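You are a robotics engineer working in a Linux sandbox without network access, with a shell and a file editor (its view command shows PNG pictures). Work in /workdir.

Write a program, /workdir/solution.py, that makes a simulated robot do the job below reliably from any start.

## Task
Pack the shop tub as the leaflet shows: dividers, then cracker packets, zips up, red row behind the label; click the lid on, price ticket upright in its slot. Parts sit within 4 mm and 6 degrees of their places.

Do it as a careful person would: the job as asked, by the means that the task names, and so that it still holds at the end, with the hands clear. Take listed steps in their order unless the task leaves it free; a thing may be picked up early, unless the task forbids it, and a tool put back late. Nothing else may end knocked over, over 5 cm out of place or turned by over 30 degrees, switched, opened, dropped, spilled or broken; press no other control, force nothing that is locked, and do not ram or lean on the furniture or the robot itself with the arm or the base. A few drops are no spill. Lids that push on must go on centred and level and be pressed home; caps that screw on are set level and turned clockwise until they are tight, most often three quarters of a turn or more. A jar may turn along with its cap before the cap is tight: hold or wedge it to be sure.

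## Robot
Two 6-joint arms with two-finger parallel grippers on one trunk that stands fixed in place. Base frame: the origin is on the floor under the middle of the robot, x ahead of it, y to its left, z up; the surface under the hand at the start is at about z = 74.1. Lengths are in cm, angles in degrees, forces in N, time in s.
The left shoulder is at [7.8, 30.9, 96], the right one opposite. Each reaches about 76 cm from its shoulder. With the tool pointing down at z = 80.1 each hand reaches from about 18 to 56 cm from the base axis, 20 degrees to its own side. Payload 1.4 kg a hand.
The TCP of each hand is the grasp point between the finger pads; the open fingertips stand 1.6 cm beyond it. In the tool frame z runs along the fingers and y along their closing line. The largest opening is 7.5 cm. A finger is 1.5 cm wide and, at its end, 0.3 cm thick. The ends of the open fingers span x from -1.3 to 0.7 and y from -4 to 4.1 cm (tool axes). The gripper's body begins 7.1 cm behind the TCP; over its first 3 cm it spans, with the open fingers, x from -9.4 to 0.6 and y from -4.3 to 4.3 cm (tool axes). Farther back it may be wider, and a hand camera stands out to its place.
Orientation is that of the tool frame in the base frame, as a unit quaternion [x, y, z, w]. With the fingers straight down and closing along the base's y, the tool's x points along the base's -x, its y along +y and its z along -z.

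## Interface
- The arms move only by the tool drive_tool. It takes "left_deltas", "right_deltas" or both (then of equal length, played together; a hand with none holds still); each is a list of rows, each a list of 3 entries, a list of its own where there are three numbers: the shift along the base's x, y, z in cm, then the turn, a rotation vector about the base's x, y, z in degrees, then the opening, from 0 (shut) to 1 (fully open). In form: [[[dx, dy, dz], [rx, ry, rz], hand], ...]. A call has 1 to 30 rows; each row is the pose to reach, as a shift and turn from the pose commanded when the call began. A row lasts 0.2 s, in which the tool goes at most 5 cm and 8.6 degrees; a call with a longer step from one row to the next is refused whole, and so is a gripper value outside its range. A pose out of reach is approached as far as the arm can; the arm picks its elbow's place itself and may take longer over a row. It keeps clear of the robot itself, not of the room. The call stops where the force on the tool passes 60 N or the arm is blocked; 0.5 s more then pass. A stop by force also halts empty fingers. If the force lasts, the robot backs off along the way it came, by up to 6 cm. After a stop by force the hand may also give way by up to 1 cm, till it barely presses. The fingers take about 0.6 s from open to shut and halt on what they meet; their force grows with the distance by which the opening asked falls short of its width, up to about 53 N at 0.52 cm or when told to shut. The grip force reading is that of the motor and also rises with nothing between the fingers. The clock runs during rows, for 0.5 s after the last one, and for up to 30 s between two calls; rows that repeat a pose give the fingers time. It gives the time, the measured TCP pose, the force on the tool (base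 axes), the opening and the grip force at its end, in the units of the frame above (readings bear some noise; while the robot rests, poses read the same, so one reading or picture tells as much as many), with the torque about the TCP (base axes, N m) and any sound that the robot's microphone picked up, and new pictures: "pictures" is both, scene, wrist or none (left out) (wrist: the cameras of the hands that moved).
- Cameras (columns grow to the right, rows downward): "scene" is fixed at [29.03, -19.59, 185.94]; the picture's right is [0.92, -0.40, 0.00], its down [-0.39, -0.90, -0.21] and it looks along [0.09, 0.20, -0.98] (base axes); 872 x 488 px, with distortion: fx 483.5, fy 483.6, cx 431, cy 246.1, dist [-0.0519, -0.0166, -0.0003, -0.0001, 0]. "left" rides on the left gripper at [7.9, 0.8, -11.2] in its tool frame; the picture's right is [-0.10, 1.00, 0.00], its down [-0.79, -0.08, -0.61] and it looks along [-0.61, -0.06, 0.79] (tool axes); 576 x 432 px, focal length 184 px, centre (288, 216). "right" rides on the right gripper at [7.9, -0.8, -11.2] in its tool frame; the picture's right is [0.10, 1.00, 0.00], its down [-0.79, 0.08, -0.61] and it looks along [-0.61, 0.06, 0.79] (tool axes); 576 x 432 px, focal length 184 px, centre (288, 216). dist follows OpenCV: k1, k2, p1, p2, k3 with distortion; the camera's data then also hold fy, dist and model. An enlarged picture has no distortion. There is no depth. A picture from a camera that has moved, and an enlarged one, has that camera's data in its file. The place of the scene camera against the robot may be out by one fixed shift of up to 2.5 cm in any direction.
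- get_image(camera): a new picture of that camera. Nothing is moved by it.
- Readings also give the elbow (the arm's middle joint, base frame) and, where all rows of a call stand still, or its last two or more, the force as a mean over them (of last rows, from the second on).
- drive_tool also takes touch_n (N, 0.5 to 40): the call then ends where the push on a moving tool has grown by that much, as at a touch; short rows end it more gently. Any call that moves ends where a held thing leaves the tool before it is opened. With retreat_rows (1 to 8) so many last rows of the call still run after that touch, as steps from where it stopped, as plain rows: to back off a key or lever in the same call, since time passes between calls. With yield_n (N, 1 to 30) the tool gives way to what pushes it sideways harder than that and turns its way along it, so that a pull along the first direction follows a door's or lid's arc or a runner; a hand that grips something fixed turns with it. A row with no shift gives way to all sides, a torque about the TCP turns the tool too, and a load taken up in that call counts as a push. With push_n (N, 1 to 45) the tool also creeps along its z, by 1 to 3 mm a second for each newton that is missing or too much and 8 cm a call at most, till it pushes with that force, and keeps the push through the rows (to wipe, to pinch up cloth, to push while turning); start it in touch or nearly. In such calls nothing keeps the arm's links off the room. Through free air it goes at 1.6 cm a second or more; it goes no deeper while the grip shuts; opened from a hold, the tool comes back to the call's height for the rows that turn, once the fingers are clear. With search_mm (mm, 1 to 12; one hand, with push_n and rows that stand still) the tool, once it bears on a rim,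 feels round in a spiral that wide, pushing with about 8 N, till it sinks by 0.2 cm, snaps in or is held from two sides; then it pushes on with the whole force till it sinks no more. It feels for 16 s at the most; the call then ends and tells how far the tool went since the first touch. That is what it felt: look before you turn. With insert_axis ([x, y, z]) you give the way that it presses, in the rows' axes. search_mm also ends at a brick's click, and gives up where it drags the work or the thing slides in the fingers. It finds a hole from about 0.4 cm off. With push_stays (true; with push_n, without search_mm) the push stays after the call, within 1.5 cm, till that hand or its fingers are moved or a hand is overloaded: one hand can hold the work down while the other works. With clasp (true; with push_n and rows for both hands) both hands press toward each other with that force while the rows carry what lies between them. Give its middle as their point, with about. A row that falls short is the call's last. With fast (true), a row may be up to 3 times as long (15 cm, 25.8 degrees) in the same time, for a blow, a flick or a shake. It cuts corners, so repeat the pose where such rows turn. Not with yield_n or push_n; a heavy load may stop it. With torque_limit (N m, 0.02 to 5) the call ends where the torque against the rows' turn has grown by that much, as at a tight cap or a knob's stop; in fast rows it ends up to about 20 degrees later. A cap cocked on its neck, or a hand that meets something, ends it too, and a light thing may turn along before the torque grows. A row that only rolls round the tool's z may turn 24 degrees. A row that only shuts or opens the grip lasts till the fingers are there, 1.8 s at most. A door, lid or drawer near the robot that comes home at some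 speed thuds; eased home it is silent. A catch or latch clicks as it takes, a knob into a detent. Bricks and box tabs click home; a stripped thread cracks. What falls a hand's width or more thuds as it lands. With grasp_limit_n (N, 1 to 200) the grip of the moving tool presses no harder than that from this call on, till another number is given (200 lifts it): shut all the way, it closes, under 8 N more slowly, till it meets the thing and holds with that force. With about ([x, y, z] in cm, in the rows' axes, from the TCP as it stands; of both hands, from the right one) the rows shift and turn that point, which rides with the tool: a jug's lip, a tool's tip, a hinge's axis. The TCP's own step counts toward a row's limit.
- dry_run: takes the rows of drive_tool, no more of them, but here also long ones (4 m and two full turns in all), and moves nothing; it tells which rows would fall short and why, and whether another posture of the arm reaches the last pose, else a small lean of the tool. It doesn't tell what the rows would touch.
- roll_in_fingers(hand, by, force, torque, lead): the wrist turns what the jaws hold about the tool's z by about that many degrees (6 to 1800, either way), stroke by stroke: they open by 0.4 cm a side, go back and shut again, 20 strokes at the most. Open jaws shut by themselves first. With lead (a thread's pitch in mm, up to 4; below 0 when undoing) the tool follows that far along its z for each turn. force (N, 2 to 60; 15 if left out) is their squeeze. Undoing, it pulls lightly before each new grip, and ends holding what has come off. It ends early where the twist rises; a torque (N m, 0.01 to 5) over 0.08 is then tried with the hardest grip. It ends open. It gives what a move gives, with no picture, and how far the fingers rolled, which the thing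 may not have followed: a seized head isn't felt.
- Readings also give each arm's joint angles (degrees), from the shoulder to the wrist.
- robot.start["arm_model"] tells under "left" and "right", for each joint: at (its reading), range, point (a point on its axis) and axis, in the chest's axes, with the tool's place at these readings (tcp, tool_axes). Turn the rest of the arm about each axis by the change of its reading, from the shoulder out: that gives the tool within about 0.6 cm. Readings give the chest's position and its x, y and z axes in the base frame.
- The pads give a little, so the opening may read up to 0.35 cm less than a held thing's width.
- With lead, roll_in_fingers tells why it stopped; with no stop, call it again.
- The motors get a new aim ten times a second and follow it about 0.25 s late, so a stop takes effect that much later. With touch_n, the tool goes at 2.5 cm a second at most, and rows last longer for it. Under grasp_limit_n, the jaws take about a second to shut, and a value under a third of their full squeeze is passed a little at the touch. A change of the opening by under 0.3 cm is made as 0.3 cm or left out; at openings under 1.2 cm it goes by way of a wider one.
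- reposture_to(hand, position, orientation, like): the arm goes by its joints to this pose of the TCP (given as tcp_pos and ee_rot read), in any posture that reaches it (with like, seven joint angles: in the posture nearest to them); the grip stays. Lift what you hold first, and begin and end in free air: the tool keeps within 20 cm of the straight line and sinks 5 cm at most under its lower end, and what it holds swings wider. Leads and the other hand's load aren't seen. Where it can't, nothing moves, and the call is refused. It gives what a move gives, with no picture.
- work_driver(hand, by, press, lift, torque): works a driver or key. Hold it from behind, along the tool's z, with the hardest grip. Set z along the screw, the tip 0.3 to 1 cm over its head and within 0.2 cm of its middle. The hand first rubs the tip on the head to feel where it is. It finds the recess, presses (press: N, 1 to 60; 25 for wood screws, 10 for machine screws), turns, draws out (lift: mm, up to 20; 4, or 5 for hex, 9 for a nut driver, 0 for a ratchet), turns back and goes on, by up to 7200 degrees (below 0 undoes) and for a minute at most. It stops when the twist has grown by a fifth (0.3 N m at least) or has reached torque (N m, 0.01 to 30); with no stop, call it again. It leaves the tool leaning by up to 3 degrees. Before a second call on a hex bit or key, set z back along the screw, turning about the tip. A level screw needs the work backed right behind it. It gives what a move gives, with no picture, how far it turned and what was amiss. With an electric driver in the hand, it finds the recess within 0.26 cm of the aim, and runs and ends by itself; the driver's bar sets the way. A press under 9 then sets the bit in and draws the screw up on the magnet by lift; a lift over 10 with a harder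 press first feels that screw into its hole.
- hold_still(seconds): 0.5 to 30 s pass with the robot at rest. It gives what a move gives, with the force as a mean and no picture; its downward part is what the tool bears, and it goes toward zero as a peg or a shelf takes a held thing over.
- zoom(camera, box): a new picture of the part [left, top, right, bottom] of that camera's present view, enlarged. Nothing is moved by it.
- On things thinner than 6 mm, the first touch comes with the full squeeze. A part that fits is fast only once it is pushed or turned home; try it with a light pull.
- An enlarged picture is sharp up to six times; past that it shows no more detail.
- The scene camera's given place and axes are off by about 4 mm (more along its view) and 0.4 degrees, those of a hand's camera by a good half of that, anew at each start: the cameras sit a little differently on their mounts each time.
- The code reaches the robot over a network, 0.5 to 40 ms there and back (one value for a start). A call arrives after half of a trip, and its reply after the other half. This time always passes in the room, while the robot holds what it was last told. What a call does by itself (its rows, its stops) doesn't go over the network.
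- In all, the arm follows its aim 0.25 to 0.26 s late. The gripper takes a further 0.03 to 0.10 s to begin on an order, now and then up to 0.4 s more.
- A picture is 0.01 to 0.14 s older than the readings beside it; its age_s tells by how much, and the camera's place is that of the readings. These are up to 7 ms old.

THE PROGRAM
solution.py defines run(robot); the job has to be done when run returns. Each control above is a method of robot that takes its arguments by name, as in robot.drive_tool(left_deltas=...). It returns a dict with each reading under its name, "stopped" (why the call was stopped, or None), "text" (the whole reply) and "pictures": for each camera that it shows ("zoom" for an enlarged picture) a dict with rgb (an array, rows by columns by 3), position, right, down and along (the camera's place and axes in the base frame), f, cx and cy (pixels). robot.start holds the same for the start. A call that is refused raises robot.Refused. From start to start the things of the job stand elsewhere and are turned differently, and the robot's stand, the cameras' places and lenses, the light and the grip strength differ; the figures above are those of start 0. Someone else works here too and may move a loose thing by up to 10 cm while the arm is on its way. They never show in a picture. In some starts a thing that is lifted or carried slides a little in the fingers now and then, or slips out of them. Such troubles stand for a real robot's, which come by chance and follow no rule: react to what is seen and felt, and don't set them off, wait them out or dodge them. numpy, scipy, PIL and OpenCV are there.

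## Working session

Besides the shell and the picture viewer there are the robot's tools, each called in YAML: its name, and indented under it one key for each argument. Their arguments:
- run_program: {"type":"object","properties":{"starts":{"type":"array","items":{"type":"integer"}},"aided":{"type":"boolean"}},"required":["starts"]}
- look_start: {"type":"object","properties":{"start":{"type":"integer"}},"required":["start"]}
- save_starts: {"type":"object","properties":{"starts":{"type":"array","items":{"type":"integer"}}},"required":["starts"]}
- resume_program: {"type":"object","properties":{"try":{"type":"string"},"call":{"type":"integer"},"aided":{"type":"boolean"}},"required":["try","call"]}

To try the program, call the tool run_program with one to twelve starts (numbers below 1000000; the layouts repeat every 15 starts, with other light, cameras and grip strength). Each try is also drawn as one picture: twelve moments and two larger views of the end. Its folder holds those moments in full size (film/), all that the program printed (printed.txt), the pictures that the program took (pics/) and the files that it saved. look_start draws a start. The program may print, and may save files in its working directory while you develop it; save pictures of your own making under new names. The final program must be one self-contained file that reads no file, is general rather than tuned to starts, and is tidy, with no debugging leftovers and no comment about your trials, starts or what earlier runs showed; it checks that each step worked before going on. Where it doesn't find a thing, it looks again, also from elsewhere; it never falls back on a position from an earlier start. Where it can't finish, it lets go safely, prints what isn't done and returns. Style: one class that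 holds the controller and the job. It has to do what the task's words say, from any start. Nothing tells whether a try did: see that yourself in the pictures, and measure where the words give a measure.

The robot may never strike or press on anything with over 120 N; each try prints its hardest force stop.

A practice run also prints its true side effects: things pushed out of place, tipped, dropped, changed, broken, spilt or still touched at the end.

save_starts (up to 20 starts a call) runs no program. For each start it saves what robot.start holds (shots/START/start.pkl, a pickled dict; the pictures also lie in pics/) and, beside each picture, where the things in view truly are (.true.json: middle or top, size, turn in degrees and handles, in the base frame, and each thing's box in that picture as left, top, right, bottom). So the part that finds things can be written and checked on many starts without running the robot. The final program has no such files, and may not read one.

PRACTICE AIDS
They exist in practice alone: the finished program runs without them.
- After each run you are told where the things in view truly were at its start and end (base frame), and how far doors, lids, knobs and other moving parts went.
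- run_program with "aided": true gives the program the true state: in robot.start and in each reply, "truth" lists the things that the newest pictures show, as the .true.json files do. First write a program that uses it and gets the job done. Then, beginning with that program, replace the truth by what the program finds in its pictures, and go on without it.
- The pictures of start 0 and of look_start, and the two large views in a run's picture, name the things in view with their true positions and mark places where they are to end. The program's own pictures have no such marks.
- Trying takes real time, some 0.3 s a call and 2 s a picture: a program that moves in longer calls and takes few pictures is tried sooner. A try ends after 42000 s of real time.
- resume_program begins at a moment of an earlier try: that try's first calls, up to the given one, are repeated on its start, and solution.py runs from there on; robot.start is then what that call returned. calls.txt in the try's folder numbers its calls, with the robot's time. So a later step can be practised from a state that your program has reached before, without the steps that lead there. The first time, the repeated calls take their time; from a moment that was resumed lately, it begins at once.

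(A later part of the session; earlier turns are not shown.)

```bash
cd /workdir; sed -n 270,480p src/e_job.py
```

```text
                if (self.berth(tray, goal) > 1.5 and self.berth(tray, start, self.detours(tray, goal)[0], goal) > 1
                        and all(self.least_roll(part, shift(spare) @ goal @ part.base) <= part.rolls
                                for part in wanted[::-1])):
                    return self.slide_tray(goal)
        raise Setback('the %s cannot be brought within reach' % packet.name)

    def slide_rack(self, goal):
        """Slides the rack by a pair of bars from which the divider is gone."""
        grasps = [shift(0, v, RACK.height - .55) @ tool(flip, pitch, out * roll) @ shift(z=-1.4)
                  for roll, v, pitch in product((0, 5, 10, 15), (2 * RACK.pitch, 0), (15, 25))
                  for flip, out in ((0, 1), (180, -1))]
        self.slide(self.left, self.rack, goal, grasps, 2.1)

    def drag(self, arm, spot, way):
        """Presses the fingertip down from a spot and draws it along; returns the shift that it made."""
        self.glide(arm, spot @ shift(z=-1.5), spot, pace=.8, grasp_limit_n=200)
        self.press(arm, 3)
        start = self.pose(arm)
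        self.glide(arm, shift(*way) @ start, pace=.6, wait=1, push_n=3, insert_axis=[0, 0, -1])
        end = self.pose(arm)
        self.glide(arm, end @ shift(z=-1), pace=.6)
        walled_in = self.room(end[None, :3, 3])[0] < -1
        self.lift(arm, *(10, 11) if walled_in else (2, 7))
        return shift(*(end - start)[:2, 3])

    def drag_lid(self, way, spots, opening, tilts):
        """Draws the lid over the table, with the lower fingertip pressed down from one of the spots."""
        arm, lid = self.left, self.lid
        grasps = [shift(*spot) @ tool(flip, pitch, out * tilt) @ shift(0, -out * opening / 2, -TIP) for tilt in tilts
                  for spot in spots for pitch in (15, 25, 5, 35) for flip, out in ((0, 1), (180, -1))]

        def choose():
            return self.first_grip(arm, lid, grasps, opening, self.pose(lid), shift(*way) @ self.pose(lid))

        grasp = self.approach(arm, lid, choose, 4., opening)
        self.assume_standing(lid, self.drag(arm, self.pose(lid) @ grasp, way) @ self.pose(lid), 1.2, 7.)
        self.locate(arm, lid)

    def bring_lid(self):
        """Draws the lid in until its ridge can be taken, and the rack too where that is in the way."""
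        lid, arm = self.lid, self.left
        behind_ridge = 10, [(0, 1.5, LID.top + .5)], 0., range(10, 46, 5)
        in_slot = 6, [(u, .35, LID.top + .5) for u in (0, -2, 2)], 1.55, (54, 58, 62)
        hooks = behind_ridge, in_slot, (6, [(0, -4.5, LID.height + .7)], 0., (45, 50, 55, 60))
        for _ in range(10):
            pose = self.pose(lid)
            inward = -self.outward(arm, pose)
            ways = np.arange(0, 26.)
            rolls = [self.least_roll(lid, shift(*way * inward) @ pose) for way in ways]
            free = next((way - 1 for way in ways[1:] if self.berth(lid, shift(*way * inward) @ pose) < 1.2), ways[-1])
            enough, easy = (next((way for way, roll in zip(ways, rolls) if roll <= most), ways[-1])
                            for most in (lid.rolls - 3, 6))
            if rolls[0] <= 9 or (rolls[0] <= lid.rolls and free < 3):
                return
            if free < enough:
                self.slide_rack(shift(*min(easy - free + 1, 12) * inward) @ self.pose(self.rack))
                continue
            for most, *hook in hooks:
                with suppress(OutOfReach):
                    self.drag_lid(min(easy, free, most) * inward, *hook)
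                    break
        raise Setback('the lid could not be drawn within reach')

    # ------------------------------------------------------------ taking and setting parts

    def grasps(self, part, pose):
        """The reachable grasps on the top of a part at this pose, those with the least roll first."""
        arm, top = part.arm, shift(z=part.hull[2, 1] + part.bite)
        for roll in range(0, part.rolls + 1, 3):
            for flip in (0, 180)[::arm.side]:
                outward = np.sign((pose @ tool(flip))[:3, 1] @ self.outward(arm, pose))
                for pitch in (15, 20, 25, 10):
                    grasp = top @ tool(flip, pitch, outward * roll)
                    if (self.reaches(arm, pose @ grasp, shift(z=2) @ pose @ grasp)
                            and self.raised(arm, pose @ grasp, 7) is not None):
                        yield roll, grasp, top @ tool(flip, pitch)

    def least_roll(self, part, pose):
        return next(self.grasps(part, pose), (90,))[0]

    def facing(self, arm, pose, grasp):
        """The way round, of the two that look alike, in which an arm can hold a part at a pose."""
        return next((half for half in (np.eye(4), turn(W, 180)) if self.reaches(arm, pose @ half @ grasp)), None)

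    def seize(self, arm, part, grasp, squeeze, widths):
        """Shuts the fingers on a part; opens them again unless they halt within the widths."""
        opening = arm.width
        try:
            self.set_grip(arm, 0, grasp_limit_n=squeeze)
        except Slipped:  # drawn out of the other hand
            self.set_grip(arm, 0)
        if not widths[0] < arm.width < widths[1]:
            self.set_grip(arm, opening)
            return False
        part.grasp, part.settled = grasp, False
        self.assume(part, arm, inverse(grasp), np.zeros(6))
        self.loosen(part, sigmas((.3, .05, .25), (4, 4, 1) if part.fallen else (.7, 1.2, .7)), grasp)
        return True

    def take(self, part, hover):
        """Takes a standing part by its top, in a way that lets the arm bring it to hover in the tub's frame."""
        arm, stand = part.arm, part.parent or part

        def choose():
            for _, grasp, held in self.grasps(part, self.pose(part)):
                if self.facing(arm, shift(.7) @ self.pose(self.tub) @ hover, held) is not None:
                    part.grasp = held
                    return inverse(self.pose(stand)) @ self.pose(part) @ grasp
            return None

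        self.park(self.other(arm), part.post)
        for _ in range(2):
            grasp = self.approach(arm, stand, choose, 5., 1.5 if stand is self.tub else part.opening)
            part.source = self.pose(part)
            taken = (self.descend(arm, self.pose(stand) @ grasp) < .45
                     and self.seize(arm, part, part.grasp, part.squeeze, part.widths))
            self.lift(arm, *(10, 11) if stand is self.tub else (3, 7))
            if taken:
                return
        raise (Setback if stand is part else Slipped)('the %s could not be taken' % part.name)

    def miss(self, part, goal):
        """How far a part is from goal in the tub's frame: at its foot, or at its middle once it is let go."""
        middle = shift(z=part.hull[2, 1] / 2 * (not self.is_arm(part.parent)))
        return np.abs(untwist(inverse(self.pose(self.tub) @ goal @ middle) @ self.pose(part) @ middle))

    def inspect(self, arm, part):
        """Looks at the tub and at a part that the arm is setting into it; counts the cameras that see each."""
        seen = Record(tub=0, part=0)
        for eye in (self.other(arm), arm):
            view = self.photograph(eye, self.extent(self.tub, part), 1.)
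            seen.tub += self.track(view, self.tub)
            if not part.wrinkled or self.height(self.pose(part)) > TUB.height - 1:
                seen.part += self.track(view, part)
        return seen

    def sight(self, arm, part):
        """Finds a held part over the tub. A zip is too thin to be felt, so a packet has to be seen."""
        for needed in (1, 2, 2):
            seen = self.inspect(arm, part)
            if seen.part >= needed:
                return seen
            self.loosen(part, sigmas(.6, 4), part.grasp)
        if part.wrinkled:
            self.assume(part, None, inverse(on_table()) @ part.source, np.zeros(6))
            raise Slipped('the %s has not come with the hand' % part.name)
        return seen

    def bring(self, part, goal, **options):
        return self.glide(part.parent, self.pose(self.tub) @ goal @ inverse(self.in_hand(part)), **options)

    def carry(self, part, hover):
        """Carries a held part to hover in the tub's frame; returns the way round that it faces."""
        arm, tub = part.parent, self.tub
        for _ in range(4):
            self.park(self.other(arm), part.post)
            before, grasp = self.pose(tub), inverse(self.in_hand(part))
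            half = self.facing(arm, before @ hover, grasp)
            if half is None:
                self.site = NEAR_SITE
            else:
                self.travel(arm, before @ hover @ half @ grasp)
            self.locate(self.other(arm), tub, part)
            if half is not None and np.linalg.norm((self.pose(tub) - before)[:2, 3]) < 1.5:
                return half
            self.fetch_tub()
        raise Setback('the %s could not be brought over the tub' % part.name)

    def lower(self, part, place, stages, slack):
        """Lowers a held part, setting it right at each stage; tells whether it got to its place."""
        handedness = turn(W, 180 * (part.grasp[0, 0] < 0))
        for halt in stages:
            goal = place @ handedness @ halt.offset @ handedness
            for _ in range(4):
                self.bring(part, goal, touch_n=8)
                seen = (self.sight if halt is stages[0] else self.inspect)(part.parent, part)
                miss = self.miss(part, goal)
                if miss[2] > .7 or not seen.tub:
                    return False
                if (miss < halt.tolerance).all():
                    break
        self.bring(part, place, touch_n=8, pace=.4)
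        return (self.miss(part, place) < slack).all()

    def let_go(self, part, place):
        arm = part.parent
        self.relax(arm)
        self.set_grip(arm, part.release)
        self.assume(part, self.tub, place, sigmas((.15, .1, .3), (1.5, 2, 1)))
        self.lift(arm, 5, 8)
        self.inspect(arm, part)

    def insert(self, part, place, stages, slack, fasten=lambda arm: True):
        """Sets a part into its place in the tub's frame; where it is stopped, it tries a little aside."""
        hover = shift(z=.5) @ place @ stages[0].offset
        for _ in range(8):
            try:
                if part.fallen and self.recover(part, place, shift(.7) @ NEAR_SITE @ hover, slack):
                    return
                if not self.is_arm(part.parent):
                    self.take(part, hover)
                goal = place @ self.carry(part, hover)
                aside = turn(W, 137.5 * part.stops)[:3, 0] * np.sqrt(part.stops / 3) * stages[1].tolerance[:3]
                if self.lower(part, goal @ shift(*aside), stages, slack) and fasten(part.parent):
                    self.let_go(part, goal)
                    if (self.miss(part, goal) < slack).all():
                        return
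                else:
                    self.relax(part.parent)
                    self.bring(part, goal @ stages[0].offset)
                    self.jolt(part)
```

```bash
cd /workdir; sed -n 480,662p src/e_job.py
```

```text
                    self.jolt(part)
                    part.stops, part.post = part.stops + 1, FRONT_POST if part.post == SIDE_POST else SIDE_POST
            except Slipped:
                self.lose(part)
        raise Setback('the %s does not go into its place' % part.name)

    # ------------------------------------------------------------ parts that have fallen

    def lose(self, part):
        part.fallen, part.shape, part.source = True, part.shapes[1], self.pose(part)
        self.assume_standing(part, shift(-100, 0))

    def laid_flat(self, part, pose):
        middle, level = part.hull.mean(1), turn(W, heading(pose)) @ turn(U, 90 * np.sign(pose[2, 1]))
        return on_table(*apply(pose, middle)[:2]) @ shift(z=part.hull[1, 1]) @ level @ shift(*-middle)

    def assume_fallen(self, part, pose):
        part.source, sigma = pose, sigmas(.12, 1.2)
        if self.lies_flat(part, pose):
            part.source, sigma = self.laid_flat(part, pose), sigmas((.15, .05, .15), (.4, 1.5, .4))
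        self.assume(part, None, inverse(on_table()) @ part.source, sigma)

    def look_round(self, arm, part, middle, extent, distance):
        """Pairs of pictures of a place from all sides, each with its camera's pose and what may hide the part."""
        place, views = shift(middle[0], middle[1] + 1, middle[2] - 3), []
        corners = middle + box_points([(-extent, extent), (-extent, extent), (-3, 3)])
        corners = corners[np.hypot(*(corners - middle).T[:2]) < 1.1 * extent]

        def look(aside):
            self.glide(arm, shift(*-aside * self.outward(arm, self.pose(arm))) @ self.pose(arm), pace=1.2)
            view = self.photograph(arm, corners)
            for stand in (self.tray, self.rack, self.tub):
                self.track(view, stand)
            self.cover(view, part)
            view.eye = self.eye(arm)
            return view

        self.park(self.other(arm), FAR_POST)
        for yaw, pitch, roll in ((65, 10, -20), (20, -12, 0), (0, 22, 0), (-75, 0, 12)):
            if self.overlook(arm, place, yaw, pitch, roll, distance):
                with suppress(Setback):
                    views += [look(0), look(3.5)]
        return views

    def hunt(self, part):
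        """Searches for a part round where it was last known, then farther off; a closer look settles each find."""
        last = apply(part.source, part.hull.mean(1))
        places = [(np.r_[last[:2] + aside, ORIGIN[2] + 3], 15)
                  for aside in ((0, 0), (12, 0), (-6, 14), (-6, -14), (14, 20), (14, -20))]
        for middle, wide in (places[0], (last - 2 * W, 6), *places[1:]):
            for extent, distance, enough in ((wide, 34, .55), (8.5, 27, .8)):
                self.assume_standing(part, shift(-100, 0))
                arm = part.arm if abs(middle[1]) < 10 else self.left if middle[1] > 0 else self.right
                found = self.make_out(self.look_round(arm, part, middle, extent, distance), part, middle, extent)
                middle = apply(found.pose, part.hull.mean(1))
                if found.merit < enough:
                    break
            else:
                self.assume_fallen(part, found.pose)
                return self.park(arm, FAR_POST)
        raise Setback('the %s has fallen and was not found' % part.name)

    def top_holds(self, part):
        """The ways to take a fallen part by its top. A lying packet's zip is first raised on the lower finger."""
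        _, half, height = part.hull[:, 1]
        top, openings = shift(z=height + part.bite), (part.opening - .4, part.widths[1] + .8)
        squeeze, widths = (GENTLE, (-1, 2 * half)) if part.wrinkled else (part.squeeze, part.widths)
        for pitch, flip in product((15, 25, 5, -8), (0, 180)):
            hold = partial(Record, held=top @ tool(flip, pitch), squeeze=squeeze, widths=widths, top=True, flat=False)
            cost = abs(pitch - 15) / 60
            for narrow, roll in product((0, 1), (0, -10, 10, -20, 20)):
                yield hold(grasp=top @ tool(flip, pitch, roll), opening=openings[narrow], prise=[],
                           cost=cost + narrow / 2 + abs(roll) / 25)
            for side, roll in product((-1, 1), (35, 45) * part.wrinkled):
                edge, hinge = shift(z=height) @ turn(U, side * roll), shift(0, side * half, .7)
                grasp = edge @ shift(0, -.5 * side, part.bite) @ tool(flip, pitch)
                arc = [hinge @ turn(U, side * angle) @ inverse(hinge) @ edge for angle in np.linspace(0, roll - 16, 4)]
                prise = [shift(*(step - edge)[:3, 3] - .8 * side * edge[:3, 1]) @ grasp for step in arc]
                yield hold(grasp=grasp, opening=2., prise=prise, cost=cost + roll / 25 - .5)

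    def side_holds(self, part):
        """The ways to take a fallen part by its faces at another side than its top, or by two sides."""
        length, half, height = part.hull[:, 1]
        hold = partial(Record, top=False, prise=[])
        spots = [(u, w, np.sign(u) * 90) for u in (-length, length) for w in (.27 * height, .5 * height)]
        spots += [(u, 0, 180) for u in ((0, 1.5 - length, length - 1.5) if length > 4 else (0,))]
        for (u, w, angle), flip, pitch in product(spots, (0, 180), range(-45, 46, 15)):
            grasp = shift(u, 0, w) @ turn(V, angle) @ shift(z=-.3) @ tool(flip, pitch)
            yield hold(grasp=grasp, held=grasp, opening=half + 1.8, widths=(max(half - .1, EMPTY), 2 * half + .4),
                       squeeze=GENTLE if part.wrinkled else part.squeeze, flat=False,
                       cost=1 + part.wrinkled + abs(pitch) / 90)
        if length > 4:
            yaw, width, spots = 0, height, [(u, 0, height / 2) for u in (-4.4, 4.4)]
        else:
            yaw, width, spots = 90, 2 * length, [(0, 0, height * share) for share in (.42, .25, .58)]
        leans = (range(-30, 46, 15), (0, -12, 12)) if part.wrinkled else ((-15, 0, 15), (0,))
        for spot, side, flip, pitch, roll in product(spots, (-90, 90), (0, 180), *leans):
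            dip = 0 if part.wrinkled else max(np.sin(pitch * DEG) * TIP_CORNERS)
            face = shift(*spot) @ turn(U, side) @ turn(W, yaw) @ shift(z=dip - .65 * half)
            grasp = face @ tool(flip, pitch, roll) @ shift(z=-TIP)
            yield hold(grasp=grasp, held=grasp, opening=width + 1., widths=(width - 1.2, width + .6),
                       squeeze=20 if length > 4 else 3 - part.wrinkled, flat=not part.wrinkled,
                       cost=1.2 + part.wrinkled + abs(pitch) / 60 + abs(roll) / 30 + abs(spot[2] - spots[0][2]) / 2)

    def risk(self, part, target, opening):
        """How much a hand at target and its wrist would crowd what is round them, or shut on another thing."""
        points = np.vstack([hand_points(opening, .5), box_points(((-11, 2), (-5, 5), (-26, -12)), 1.5)])
        points = apply(target @ shift(z=-.6), points)
        room = np.minimum(self.room(points, part, exact=True), points[:, 2] - ORIGIN[2])
        jaws = TIP_CORNERS, (-.4 * opening, .4 * opening), (0, TIP + (.2 if opening < 3 else -.5))
        pinched = opening > 0 and (self.room(apply(target, box_points(jaws, .2)), part, exact=True) < 0).any()
        return np.maximum(.3 - room, 0).sum() + 30 * pinched

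    def safest(self, part, pose, holds, suits):
        """The hold that is least risky, counting it as a risk if it does not suit: the risk, the arm, the hold."""
        best = np.inf, np.inf, None, None
        for hold, arm in product(sorted(holds, key=lambda hold: hold.cost), self.arms):
            target = pose @ hold.grasp
            if (hold.cost < best[0] and target[2, 2] < -.5 and self.reaches(arm, target, target @ shift(z=-4))
                    and self.reaches(arm, shift(*self.outward(arm, pose) + 2 * W) @ target)
                    and self.reaches(arm, *(pose @ step for step in hold.prise))):
                risk = self.risk(part, target, hold.opening)
                if hold.cost + risk < best[0] and not suits(arm, hold):
                    risk += 6
                if hold.cost + risk < best[0] and not self.meets_body(arm, target):
                    best = hold.cost + risk, risk, arm, hold
        return best[1:]

    def make_room(self, part):
        """Slides a stand away from a part that has fallen on the table beside it; tells whether there was one."""
        points = apply(self.pose(part), box_points(part.hull, 1.))
        feet = points[points[:, 2] < ORIGIN[2] + .6]

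        def gap(stand, pose, spots):
            local = apply(inverse(pose), spots)[:, :2]
            return np.maximum(stand.hull[:2, 0] - local, local - stand.hull[:2, 1]).max(1).min(initial=4.)

        ways = sorted(product(range(-6, 5, 2), range(-6, 7, 2)), key=np.linalg.norm)
        for stand, slide in ((self.tub, self.slide_tub), (self.tray, self.slide_tray), (self.rack, self.slide_rack)):
            start = self.pose(stand)
            goals = [shift(*way) @ start for way in ways]
            goal = max(goals, key=lambda goal: gap(stand, goal, points) - 9 * (self.berth(stand, goal) < 1))
            if len(feet) and gap(stand, start, feet) > -1 and gap(stand, goal, points) > gap(stand, start, points) + 1:
                with suppress(OutOfReach):
                    slide(goal)
                    return True
        return False

    def nudge(self, part):
        """Draws a fallen part by a fingertip to where it is easier to take; tells whether there is such a place."""
        pose, way = self.pose(part), ZERO
        points, middle = apply(pose, box_points(part.hull, 1.)), apply(pose, part.hull.mean(1))

        def cramp(way):
            far = min(np.hypot(*(middle + way - arm.chain.points[0])[:2]) for arm in self.arms) - 45
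            room = self.room(points + way + 3 * W, part, exact=True)
            return np.square(np.maximum(3 - room, 0)).mean() + max(far, 0) / 10

        def suits(arm, tip):
            ends = [shift(*share * way) @ pose @ tip.grasp for share in (.5, 1)]
            return self.reaches(arm, *ends) and all(self.risk(part, end, 0) < 1.5 for end in ends)

        for _ in range(14):
            way = min((way + (x, y, 0) for x, y in product((0, -.5, .5), repeat=2)), key=cramp)
        if np.linalg.norm(way) < .9:
            return False
        back = -way / np.linalg.norm(way)
        spots = (apply(pose, np.unique(box_points(part.hull * [[1], [0], [1]], 2.), axis=0)) + middle) / 2
        spots = [(spot + (part.hull[1, 1] + .6) * W, 1 + np.linalg.norm(spot - middle + back) / 2) for spot in spots]
        if points[:, 2].min() < ORIGIN[2] + .6:
            behind = middle + (((points - middle) @ back).max() + 1.5) * back
            spots.append((np.r_[behind[:2], ORIGIN[2] + 1], 0))
        tips = [Record(grasp=inverse(pose) @ shift(*spot) @ tool(yaw, pitch) @ shift(z=-TIP), opening=0., prise=[],
                       cost=cost + pitch / 100 + tool(yaw)[:3, 0] @ back / 4)
                for spot, cost in spots for yaw in range(-120, 121, 30) for pitch in (5, 30, 45)]
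        risk, arm, tip = self.safest(part, pose, tips, suits)
        if risk < 1.5:
            self.close_in(arm, part, tip)
            part.source = self.drag(arm, self.pose(part) @ tip.grasp, way) @ pose
        return risk < 1.5

    def close_in(self, arm, part, hold):
        """Brings a hand to just short of its hold on a fallen part, looking on the way."""
```

```bash
cd /workdir; cat src/d_core.py
```

```text
class Packer:
    """The filter, the arms' control and the job."""

    PLAY = np.array([.15, .15, .15, .25, .25, .25])

    def __init__(self, robot):
        self.robot = robot
        self.mean, self.covariance = np.zeros(0), np.zeros((0, 0))
        self.scale = self.unknown([.025])
        self.left, self.right = self.arms = [self.new_arm(name) for name in ('left', 'right')]
        self.read(robot.start)
        self.things, self.heard = [], ''
        self.prepare_job()

    # ------------------------------------------------------------ filter

    def unknown(self, sigma):
        slots = np.arange(len(sigma)) + len(self.mean)
        self.mean = np.r_[self.mean, np.zeros(len(sigma))]
        self.covariance = np.pad(self.covariance, (0, len(sigma)))
        self.covariance[slots, slots] = np.square(sigma)
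        return slots

    def new_arm(self, name):
        start = self.robot.start
        data, camera = start['arm_model'][name], start['pictures'][name]
        chest = frame(np.array(start['chest axes']).T, start['chest position'])
        axes = np.array(data['axis'])[JOINTS] @ chest[:3, :3].T
        chain = Record(axes=axes / np.linalg.norm(axes, axis=1)[:, None], zero=np.array(data['at'])[JOINTS],
                       points=apply(chest, np.array(data['point'])[JOINTS]),
                       tool=self.squared(chest @ frame(np.array(data['tool_axes']).T, data['tcp'])))
        hand = frame(from_quaternion(start[name + '_ee_rot']), start[name + '_tcp_pos'])
        eye = self.squared(frame(np.array([camera['right'], camera['down'], camera['along']]).T, camera['position']))
        limits = np.array(data['range'])[JOINTS] + (3, -3)
        limits[2, 0] = 30
        arm = Record(name=name, side=1 if name == 'left' else -1, chain=chain, limits=limits, joints=chain.zero,
                     mount=inverse(hand) @ eye, focal=camera['f'], size=np.array(camera['rgb'].shape[1::-1]),
                     offset=self.unknown([1, 1, 1, 3.5, 3.5, 3.5]), play=self.unknown(self.PLAY),
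                     base=self.unknown([2.5, 2.5, 1.6] if name == 'left' else [0, 0, 1.6]),
                     sag=self.unknown([1, .6, .5, .5, .4, .4]), seat=self.unknown(sigmas(.2, .25)),
                     grip=1., parent=None)
        arm.slots = np.r_[arm.offset, arm.play, arm.base, arm.sag, arm.seat]
        return arm

    @staticmethod
    def squared(pose):
        left, _, right = np.linalg.svd(pose[:3, :3])
        return frame(left @ right, pose[:3, 3])

    def new_thing(self, name, shape, hull, repeats=(), enough=.6, **handling):
        """hull is the box to keep clear of; repeats are the steps at which the thing looks the same."""
        thing = Record(name=name, shape=shape, hull=np.reshape(hull, (3, 2)), repeats=repeats, enough=enough,
                       parent=None, base=None, settled=True, fallen=False, stops=0,
                       slots=self.unknown([0.] * 6), **handling)
        self.things.append(thing)
        return thing

    def assume(self, thing, parent, base, sigma):
        """Starts a thing afresh at base in its parent's frame; no parent means on the table."""
        thing.parent, thing.base = parent, base
        self.mean[thing.slots] = self.covariance[thing.slots] = self.covariance[:, thing.slots] = 0
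        self.loosen(thing, sigma)

    def assume_standing(self, thing, pose, length=5., angle=20.):
        base = shift(*pose[:2, 3]) @ turn(W, heading(pose))
        self.assume(thing, None, base, sigmas((length, length, .03), (.1, .1, angle)))

    def loosen(self, thing, sigma, about=np.eye(4)):
        """Adds to a thing's uncertainty, along and round the axes of a frame that is given in its own."""
        lever = np.kron(np.eye(2), about[:3, :3])
        lever[:3, 3:] = np.cross(about[:3, 3], about[:3, :3].T).T
        self.covariance[np.ix_(thing.slots, thing.slots)] += lever * np.square(sigma) @ lever.T

    def pose(self, item, state=None):
        """The pose of a thing or a hand, or with None that of the table."""
        state = self.mean if state is None else state
        if item is None:
            return on_table()
        if not self.is_arm(item):
            return self.pose(item.parent, state) @ item.base @ twist(state[item.slots])
        error = state[item.offset] + state[item.play] + state[item.sag] * stretch(item.joints)
        pose = forward(item.chain, item.joints + error) @ item.rest
        pose[:3, 3] = ORIGIN + (pose[:3, 3] + state[item.base] - ORIGIN) / (1 + state[self.scale[0]])
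        return pose

    def is_arm(self, item):
        return item is self.left or item is self.right

    def eye(self, arm, state=None):
        state = self.mean if state is None else state
        mount = arm.mount @ twist(state[arm.seat])
        mount[:3, 3] /= 1 + state[self.scale[0]]
        return self.pose(arm, state) @ mount

    def seen_from(self, arm, thing, state=None):
        """A thing's pose in a camera's frame, and how its twist follows the filter's state."""
        state = self.mean if state is None else state
        slots, item = [*self.scale, *arm.slots], thing
        while item is not None:
            slots, item = slots + list(item.slots), item.parent
        pose = inverse(self.eye(arm, state)) @ self.pose(thing, state)
        slope = np.zeros((6, len(state)))
        for slot in set(slots):
            nudged = state.copy()
            nudged[slot] += 1e-4
            slope[:, slot] = untwist(inverse(self.eye(arm, nudged) @ pose) @ self.pose(thing, nudged)) * 1e4
        return pose, slope

    def update(self, arm, thing, found):
        damp = np.linalg.inv(np.eye(6) + found.information * sigmas(.02, .06) ** 2)
        information, pull, state = damp @ found.information, damp @ found.pull, self.mean
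        for _ in range(3):
            pose, slope = self.seen_from(arm, thing, state)
            cross = self.covariance @ slope.T
            gain = cross @ np.linalg.inv(np.eye(6) + information @ slope @ cross)
            away = untwist(inverse(found.pose) @ pose) + slope @ (self.mean - state)
            state = self.mean + gain @ (pull - information @ away)
        self.mean = state
        self.covariance -= gain @ information @ cross.T
        self.covariance = (self.covariance + self.covariance.T) / 2

    def read(self, reply):
        """Takes in the readings; joints that have moved forget their play."""
        for arm in self.arms:
            joints = np.array(reply[arm.name + '_joint angles'])[JOINTS]
            travel = np.abs(joints - arm.joints)
            keep = np.exp(-travel / 3 - np.linalg.norm(travel) / 30)
            self.mean[arm.play] *= keep
            self.covariance[arm.play] *= keep[:, None]
            self.covariance[:, arm.play] *= keep
            self.covariance[arm.play, arm.play] += (1 - keep ** 2) * self.PLAY ** 2
            self.covariance[arm.offset, arm.offset] += .03 ** 2 * np.linalg.norm(travel) / 30
            arm.joints, arm.width = joints, reply[arm.name + '_grip_width']
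            arm.force = np.array(reply[arm.name + '_wrist_force'])
            arm.reading = frame(from_quaternion(reply[arm.name + '_ee_rot']), reply[arm.name + '_tcp_pos'])
            arm.rest = inverse(forward(arm.chain, joints)) @ arm.reading

    # ------------------------------------------------------------ looking

    def photograph(self, arm, points=None, margin=1.5):
        """A picture enlarged to show the points, or else the whole view."""
        half, middle = arm.size / 2, arm.size / 2
        if points is not None:
            points = apply(inverse(self.eye(arm)), points)
            spots = np.clip(project(Record(focal=arm.focal, centre=half), points), 0, arm.size)
            reach = np.ptp(spots, axis=0) / 2 + margin * arm.focal / max(np.median(points[:, 2]), 5)
            half = np.ceil(np.clip((reach / half).max(), 1 / 6, 1) * half / (4, 3) - 1e-6) * (4, 3)
            middle = np.clip((spots.min(0) + spots.max(0)) // 2, half, arm.size - half)
        reply = self.robot.zoom(camera=arm.name, box=[int(k) for k in (*(middle - half), *(middle + half))])
        picture = reply['pictures']['zoom']
        return Record(arm=arm, rgb=np.asarray(picture['rgb'], np.float32), focal=picture['f'], covers=[],
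                      centre=np.array([picture['cx'], picture['cy']]) - .5)

    def whole(self, thing):
        """A thing's model together with the parts that are settled in it."""
        parts = [part for part in self.things if part.parent is thing and part.settled]
        return joined(thing.shape, *(placed(part.shape, part.base) for part in parts)) if parts else thing.shape

    def extent(self, *things):
        return np.vstack([apply(self.pose(thing), self.whole(thing).edges[:, POINT]) for thing in things])

    def cover(self, view, thing):
        back = inverse(self.eye(view.arm))
        others = [(other, other.shape) for other in self.things if other.base is not None and other is not thing
                  and not (other.parent is thing and other.settled)]
        others += [(arm, hand_model(arm.width)) for arm in self.arms]
        view.covers = [(back @ self.pose(item), shape.blocks) for item, shape in others]

    def measure(self, view, thing, starts=(None,), reach=None):
        expected, slope = self.seen_from(view.arm, thing)
        spread, shape = slope @ self.covariance @ slope.T, self.whole(thing)
        self.cover(view, thing)
        return max((fit(view, shape, expected, spread, start, reach) for start in starts),
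                   key=lambda found: found.agreed * found.score * (1 - .15 * (found.surprise > 50)))

    def lies_flat(self, part, pose):
        return abs(pose[2, 1]) > .993 and self.height(pose @ shift(*part.hull.mean(1))) < part.hull[1, 1] + .5

    def jolt(self, thing):
        """Allows for a slip of a thing in the fingers, or for a nudge where it stands."""
        if self.is_arm(thing.parent):
            self.loosen(thing, sigmas((.5, .05, .5), (6, 25, 1) if thing.fallen else (1, 6, 1)), thing.grasp)
        elif thing.parent is None and not thing.fallen:
            self.loosen(thing, sigmas((.4, .4, 0), (0, 0, 2.5)))
        elif self.lies_flat(thing, self.pose(thing)):
            self.loosen(thing, sigmas((.3, .05, .3), (.3, 3, .3)))
        else:
            self.loosen(thing, sigmas(.3, 3))

    def track(self, view, thing):
        """Corrects the filter by a thing that the picture shows about where it is expected."""
        found = self.measure(view, thing)
        before = self.covariance.copy()
        if found.score < .95:
            self.jolt(thing)
            expected, slope = self.seen_from(view.arm, thing)
            draws = np.random.default_rng(0).multivariate_normal(ZERO.repeat(2), slope @ self.covariance @ slope.T, 8)
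            starts = [None] + [expected @ twist(1.2 * draw) for draw in draws]
            starts += [expected @ shift(u) for u in (-1.4, 1.4) if thing.hull[0, 1] > 4]
            if thing.repeats and found.score < .8:
                pose = self.pose(thing)
                starts += self.guesses(view, thing, pose[:2, 3], (8, 8), heading(pose) + np.arange(-9, 10, 3))[0][:5]
            elif self.is_arm(thing.parent):
                pivot, most = thing.grasp, 99 if thing.fallen else 27
                starts += [expected @ pivot @ turn(V, angle) @ inverse(pivot) for angle in range(-most, most + 1, 6)]
            moved = self.measure(view, thing, starts)
            if moved.agreed > 1.12 * found.agreed + 2 and moved.score > found.score or found.surprise > 50:
                found = moved
            else:
                self.covariance = before.copy()
        if found.score < thing.enough or found.surprise > 50 or found.agreed < 6:
            self.covariance = before
            return False
        self.update(view.arm, thing, found)
        return True

    def guesses(self, view, thing, middle, extent, yaws):
        """Likely poses, in the camera's frame, of a thing within extent of middle, and their error in px."""
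        eye = self.eye(view.arm)
        grid = np.mgrid[-extent[0]:extent[0] + .1:.8, -extent[1]:extent[1] + .1:.8, 0:1].reshape(3, -1).T
        centre = inverse(eye) @ on_table(*middle)
        slack = int(np.clip(.6 * view.focal / np.linalg.norm(centre[:3, 3]), 2, 9))
        poses = [centre @ turn(W, yaw) for yaw in yaws]
        return search(view, self.whole(thing), poses, grid @ eye[:3, :3], slack, 10), 2.2 * slack

    def candidate(self, view, thing, middle, extent, yaws):
        """The best fit of a thing that stands within extent of middle, and its pose; changes nothing."""
        eye, (starts, reach) = self.eye(view.arm), self.guesses(view, thing, middle, extent, yaws)
        before, fits = (self.mean.copy(), self.covariance.copy(), thing.parent, thing.base), []
        for _ in range(4):
            for start in starts:
                self.assume_standing(thing, eye @ start, 8., 25.)
                fits.append(self.measure(view, thing, reach=reach))
            best = np.argmax([found.agreed * found.score * (found.surprise < 40) for found in fits])
            if best < len(fits) - len(starts):
                break
            starts = [fits[best].pose @ shift(way * u, way * v) for u, v in thing.repeats for way in (-1, 1)]
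        self.mean, self.covariance, thing.parent, thing.base = before
        return fits[best], eye @ fits[best].pose

    def make_out(self, views, part, middle, extent):
        """The fit of a part that lies anyhow within extent of middle, from pairs of views."""
        if not views:
            return Record(pose=np.eye(4), merit=0)
        grid = np.mgrid[0:2 * extent + 6:.5, 0:2 * extent + 6:.5, 0:19:.5]
        space = Record(low=np.r_[middle[:2] - extent - 3, ORIGIN[2] + .1], step=.5, size=grid.shape[1:])
        grid, points = grid.reshape(3, -1).T + space.low, np.zeros((0, 3))
        space.taken = self.room(grid, part, self.tub, self.tray, self.rack, exact=True) < .3
        if part.wrinkled:
            points = thinned(np.vstack([wrinkles(*pair) for pair in zip(views[::2], views[1::2])]))
            points = points[(self.room(points, part, exact=True) > .4) & (points[:, 2] > ORIGIN[2] + .8)
                            & (np.abs(points - middle)[:, :2].max(1) < extent + 2)]
            counts = np.bincount(cells_of(space, points), minlength=len(grid)).reshape(space.size)
            space.skin = np.minimum(gaussian_filter(counts * 1., .9) * 2, 1).ravel()
        else:
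            space.skin = np.mean([tinted(view, int(part.shape.edges[0, TINT]), grid) for view in views], 0) ** 2 * .7
        for view in views[::2]:
            view.open = ~np.any([hidden(apply(inverse(view.eye @ cover), grid), inverse(cover)[:3, 3], blocks)
                                 for cover, blocks in view.covers], axis=0)
        starts = sift(views[::2], space, part.shape.edges, part.source, 14)
        fits = [fit_all(views, points, part.shape, start) for start in starts]
        core = (box_points(part.hull) + part.hull.mean(1)) / 2
        for found in fits:
            body, upward = apply(found.pose, box_points(part.hull, 1.)), found.pose[2, :3]
            free = space.taken[cells_of(space, apply(found.pose, core))].mean() < .5
            lying = body[:, 2].min() < ORIGIN[2] + 1.2 and np.abs(upward).max() > .92
            supported = lying or self.room(body, part, exact=True).min() < 1.2
            found.merit = (found.merit + .06 * upward[2]) * free * (1 if supported else .5)
        return max(fits, key=lambda found: found.merit)

    def find(self, arm, thing, middle, extent, yaws):
        """Searches the camera's view for a standing thing, then an enlargement of the likeliest place."""
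        corners = np.array([(x, y, z) for x in (-1, 1) for y in (-1, 1) for z in (0, 1)])
        view = self.photograph(arm, apply(on_table(*middle), corners * (*extent, 9)), 5.)
        _, pose = self.candidate(view, thing, middle, extent, yaws)
        view = self.photograph(arm, apply(pose, self.whole(thing).edges[:, POINT]), 4.)
        found, pose = self.candidate(view, thing, pose[:2, 3], (4.8, 4.8), heading(pose) + np.arange(-16, 17, 4))
        if found.score < thing.enough or found.agreed < 20 or found.surprise > 40:
            return False
        expected, slope = self.seen_from(arm, thing)
        away = untwist(inverse(expected) @ found.pose)[:2]
        if away @ np.linalg.solve(slope[:2] @ self.covariance @ slope[:2].T, away) > 12:
            self.assume_standing(thing, pose, 8., 25.)
        self.update(arm, thing, found)
        return True

    # ------------------------------------------------------------ moving

    def joints_for(self, arm, target, near=None):
        """The joint readings that truly bring the hand to target, or None if it is out of reach."""
        error = self.mean[arm.offset] + self.mean[arm.play]
        position = ORIGIN + (target[:3, 3] - ORIGIN) * (1 + self.mean[self.scale[0]]) - self.mean[arm.base]
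        if near is None:
            bearing = self.bearing(arm, position)
            spin = np.clip((heading(target @ turn(V, 180)) - bearing + 180) % 360 - 180, -110, 110)
            near = np.array([-arm.side * bearing, 45, 75, 45, 90, arm.side * spin])
        joints, miss = solve_joints(arm.chain, frame(target[:3, :3], position) @ inverse(arm.rest), near + error,
                                    arm.limits + error[:, None])
        return joints - error - self.mean[arm.sag] * stretch(joints - error) if miss < .03 else None

    def reaches(self, arm, *targets):
        return all(self.joints_for(arm, target) is not None for target in targets)

    def row(self, arm, pose):
        spin = turn_vector(pose[:3, :3] @ arm.reading[:3, :3].T) / DEG
        return [(pose[:3, 3] - arm.reading[:3, 3]).tolist(), spin.tolist(), arm.grip]

    def meets_body(self, arm, target):
        """Asks the robot whether its own body keeps a hand from target."""
        path = np.linspace(arm.joints, self.joints_for(arm, target), 12)
        rows = [self.row(arm, forward(arm.chain, joints) @ arm.rest) for joints in path]
        answer = self.robot.dry_run(**{arm.name + '_deltas': rows})['text']
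        return 'body' in answer and 'no clear posture' in answer

    def drive(self, arm, path, grip=None, **options):
        """Plays joint readings as rows; returns why the call was stopped, if it was."""
        arm.grip = arm.grip if grip is None else float(np.clip(grip, 0, 1))
        poses = [forward(arm.chain, joints) @ arm.rest for joints in path]
        for first in range(0, len(poses), 18):
            rows, last = [], arm.reading
            for pose in poses[first:first + 18]:
                step = untwist(inverse(last) @ pose)
                count = int(np.ceil(max(np.linalg.norm(step[:3]) / 4.8, np.linalg.norm(step[3:]) / DEG / 8.2, .5)))
                rows += [self.row(arm, blend(last, pose, (k + 1) / count)) for k in range(count)]
                last = pose
            reply = self.robot.drive_tool(**{arm.name + '_deltas': rows[:30]}, pictures='none', **options)
            self.read(reply)
            self.heard += reply.get('heard') or ''
            if 'left the tool' in (reply['stopped'] or ''):
                raise Slipped('a thing slipped out of the %s hand' % arm.name)
            if reply['stopped']:
                return reply['stopped']
        return None

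    def glide(self, arm, *targets, pace=2.5, wait=0, **options):
        """Moves the hand along straight lines after wait rows; pace is in cm a row."""
        path, last = [arm.joints] * (wait + 1), self.pose(arm)
        for target in targets:
            step = untwist(inverse(last) @ target)
            count = int(np.ceil(max(np.linalg.norm(step[:3]), np.linalg.norm(step[3:]) / DEG / 2.4, .01) / pace))
            for k in range(count):
                joints = self.joints_for(arm, blend(last, target, (k + 1) / count), path[-1])
                if joints is not None:
                    path.append(joints)
                elif k + 1 == count:
                    raise Setback('a place is out of the %s arm\'s reach' % arm.name)
            last = target
        return self.drive(arm, path[1:], **options)

    def carried(self, arm):
        return next((thing for thing in self.things if thing.parent is arm), None)

    def probes(self, arm, opening):
        """Points on the outside of a hand, its camera and its load, in the tool's frame."""
        points = [hand_points(opening)]
        load = self.carried(arm)
        if load is not None:
            points.append(apply(self.in_hand(load), box_points(load.hull)))
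        return np.vstack(points)

    def in_hand(self, thing):
        return thing.base @ twist(self.mean[thing.slots])

    def room(self, points, *ignore, exact=False):
        """How far each of the points stays from the things on the table: from their hulls, unless exact."""
        least = np.full(len(points), np.inf)
        for thing in self.things:
            if not self.is_arm(thing.parent) and not any(thing is other for other in ignore):
                local = apply(inverse(self.pose(thing)), points)
                for box in thing.shape.solids if exact else [thing.hull]:
                    least = np.minimum(least, np.maximum(box[:, 0] - local, local - box[:, 1]).max(1))
        return least

    def headroom(self, points, *ignore):
        return np.minimum(self.room(points, *ignore), points[:, 2] - ORIGIN[2]).min()

    def pose_at(self, arm, joints):
        now, arm.joints = arm.joints, joints
        pose, arm.joints = self.pose(arm), now
        return pose

    def raised(self, arm, pose, rise):
        """Joints for a pose lifted by rise, with the fingers leant outward as far as the reach asks."""
        across = np.cross(W, self.outward(arm, pose))
        for lean in range(0, 41, 5):
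            joints = self.joints_for(arm, frame(rotation(-across * lean * DEG) @ pose[:3, :3], pose[:3, 3] + rise * W))
            if joints is not None:
                return joints
        return None

    def travel(self, arm, target, opening=None):
        """Moves the hand through free air by its joints, in as low an arch as clears everything."""
        goal, start = self.joints_for(arm, target), self.pose(arm)
        if goal is None:
            raise Setback('a place is out of the %s arm\'s reach' % arm.name)
        probes, best = self.probes(arm, max(arm.width, opening or 0)), None
        ends = min(self.headroom(apply(pose, probes)) for pose in (start, target))
        for rise in (0, 2, 4, 7, 10):
            stops = [self.raised(arm, pose, rise) for pose in (start, target)] if rise else []
            path = [arm.joints]
            for stop in [joints for joints in stops if joints is not None] + [goal]:
                count = 1 + int(np.abs(stop - path[-1]).max() / 4)
                path += list(np.linspace(path[-1], stop, count + 1)[1:])
            middle = path[len(path) // 4:-(len(path) // 4) or None]
            room = min(self.headroom(apply(self.pose_at(arm, joints), probes)) - needed
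                       for part, needed in ((path, min(ends - .2, 1.5)), (middle, min(ends + .5, 1.5)))
                       for joints in part)
            if best is None or room > best[0] + .05:
                best = room, path
            if room >= 0:
                break
        path = best[1]
        path = path[1:-1] + [(path[-2] + 3 * goal) / 4, goal]
        if self.drive(arm, path, None if opening is None else opening / OPEN):
            raise Setback('the %s arm was stopped on its way' % arm.name)

    def above(self, arm, pose, rise):
        """The pose lifted by rise, or by as much of it as the arm reaches."""
        for part in (1, .8, .6, .4, .2):
            joints = self.raised(arm, pose, rise * part)
            if joints is not None:
                return self.pose_at(arm, joints)
        return pose

    def lift(self, arm, straight, rise):
        """Takes the hand up by rise, of which the first part is straight up."""
        pose = self.pose(arm)
        steps = [shift(z=height) @ pose for height in range(1, straight + 1)]
        highest = [step for step in steps if self.reaches(arm, step)][-1:]
        self.glide(arm, *highest, self.above(arm, pose, rise), pace=1.6)

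    def press(self, arm, force, rows=8):
        self.drive(arm, [arm.joints] * rows, push_n=force, insert_axis=[0, 0, -1])

    def relax(self, arm, most=7):
        """Eases off a press, by which the soft joints have been bent, to so many N at most."""
        for _ in range(4):
            if arm.force[2] > most:
                self.glide(arm, shift(z=(arm.force[2] - most + 4) / 25) @ self.pose(arm), pace=.6)

    def set_grip(self, arm, opening, **options):
        """Opens or shuts the fingers to so many cm."""
        self.drive(arm, [arm.joints] * 2, opening / OPEN, **options)

    def vantage(self, arm, point, yaw, pitch, roll, distance, ahead=10.):
        """The hand's pose that shows a point so many degrees ahead of the fingers' direction."""
        pose = tool(yaw, pitch, roll)
        ray = pose[:3, :3] @ (-np.sin(ahead * DEG), 0, np.cos(ahead * DEG))
        return shift(*(point - distance * ray - pose[:3, :3] @ arm.mount[:3, 3])) @ pose

    def lookout(self, arm, poses):
        """Takes a camera to the first of the poses that is high enough, if possible with the elbow well bent."""
        poses = [pose for pose in poses if self.height(pose) > 16 and self.reaches(arm, pose)]
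        if poses:
            pose = max(poses, key=lambda pose: min(self.joints_for(arm, pose)[2], BENT))
            self.travel(arm, pose, None if self.carried(arm) else OPEN)
        return bool(poses)

    def bearing(self, arm, point):
        way = point - arm.chain.points[0]
        return np.arctan2(way[1], way[0]) / DEG

    def outward(self, arm, pose):
        return turn(W, self.bearing(arm, pose[:3, 3]))[:3, 0]

    def height(self, pose):
        return pose[2, 3] - ORIGIN[2]
```

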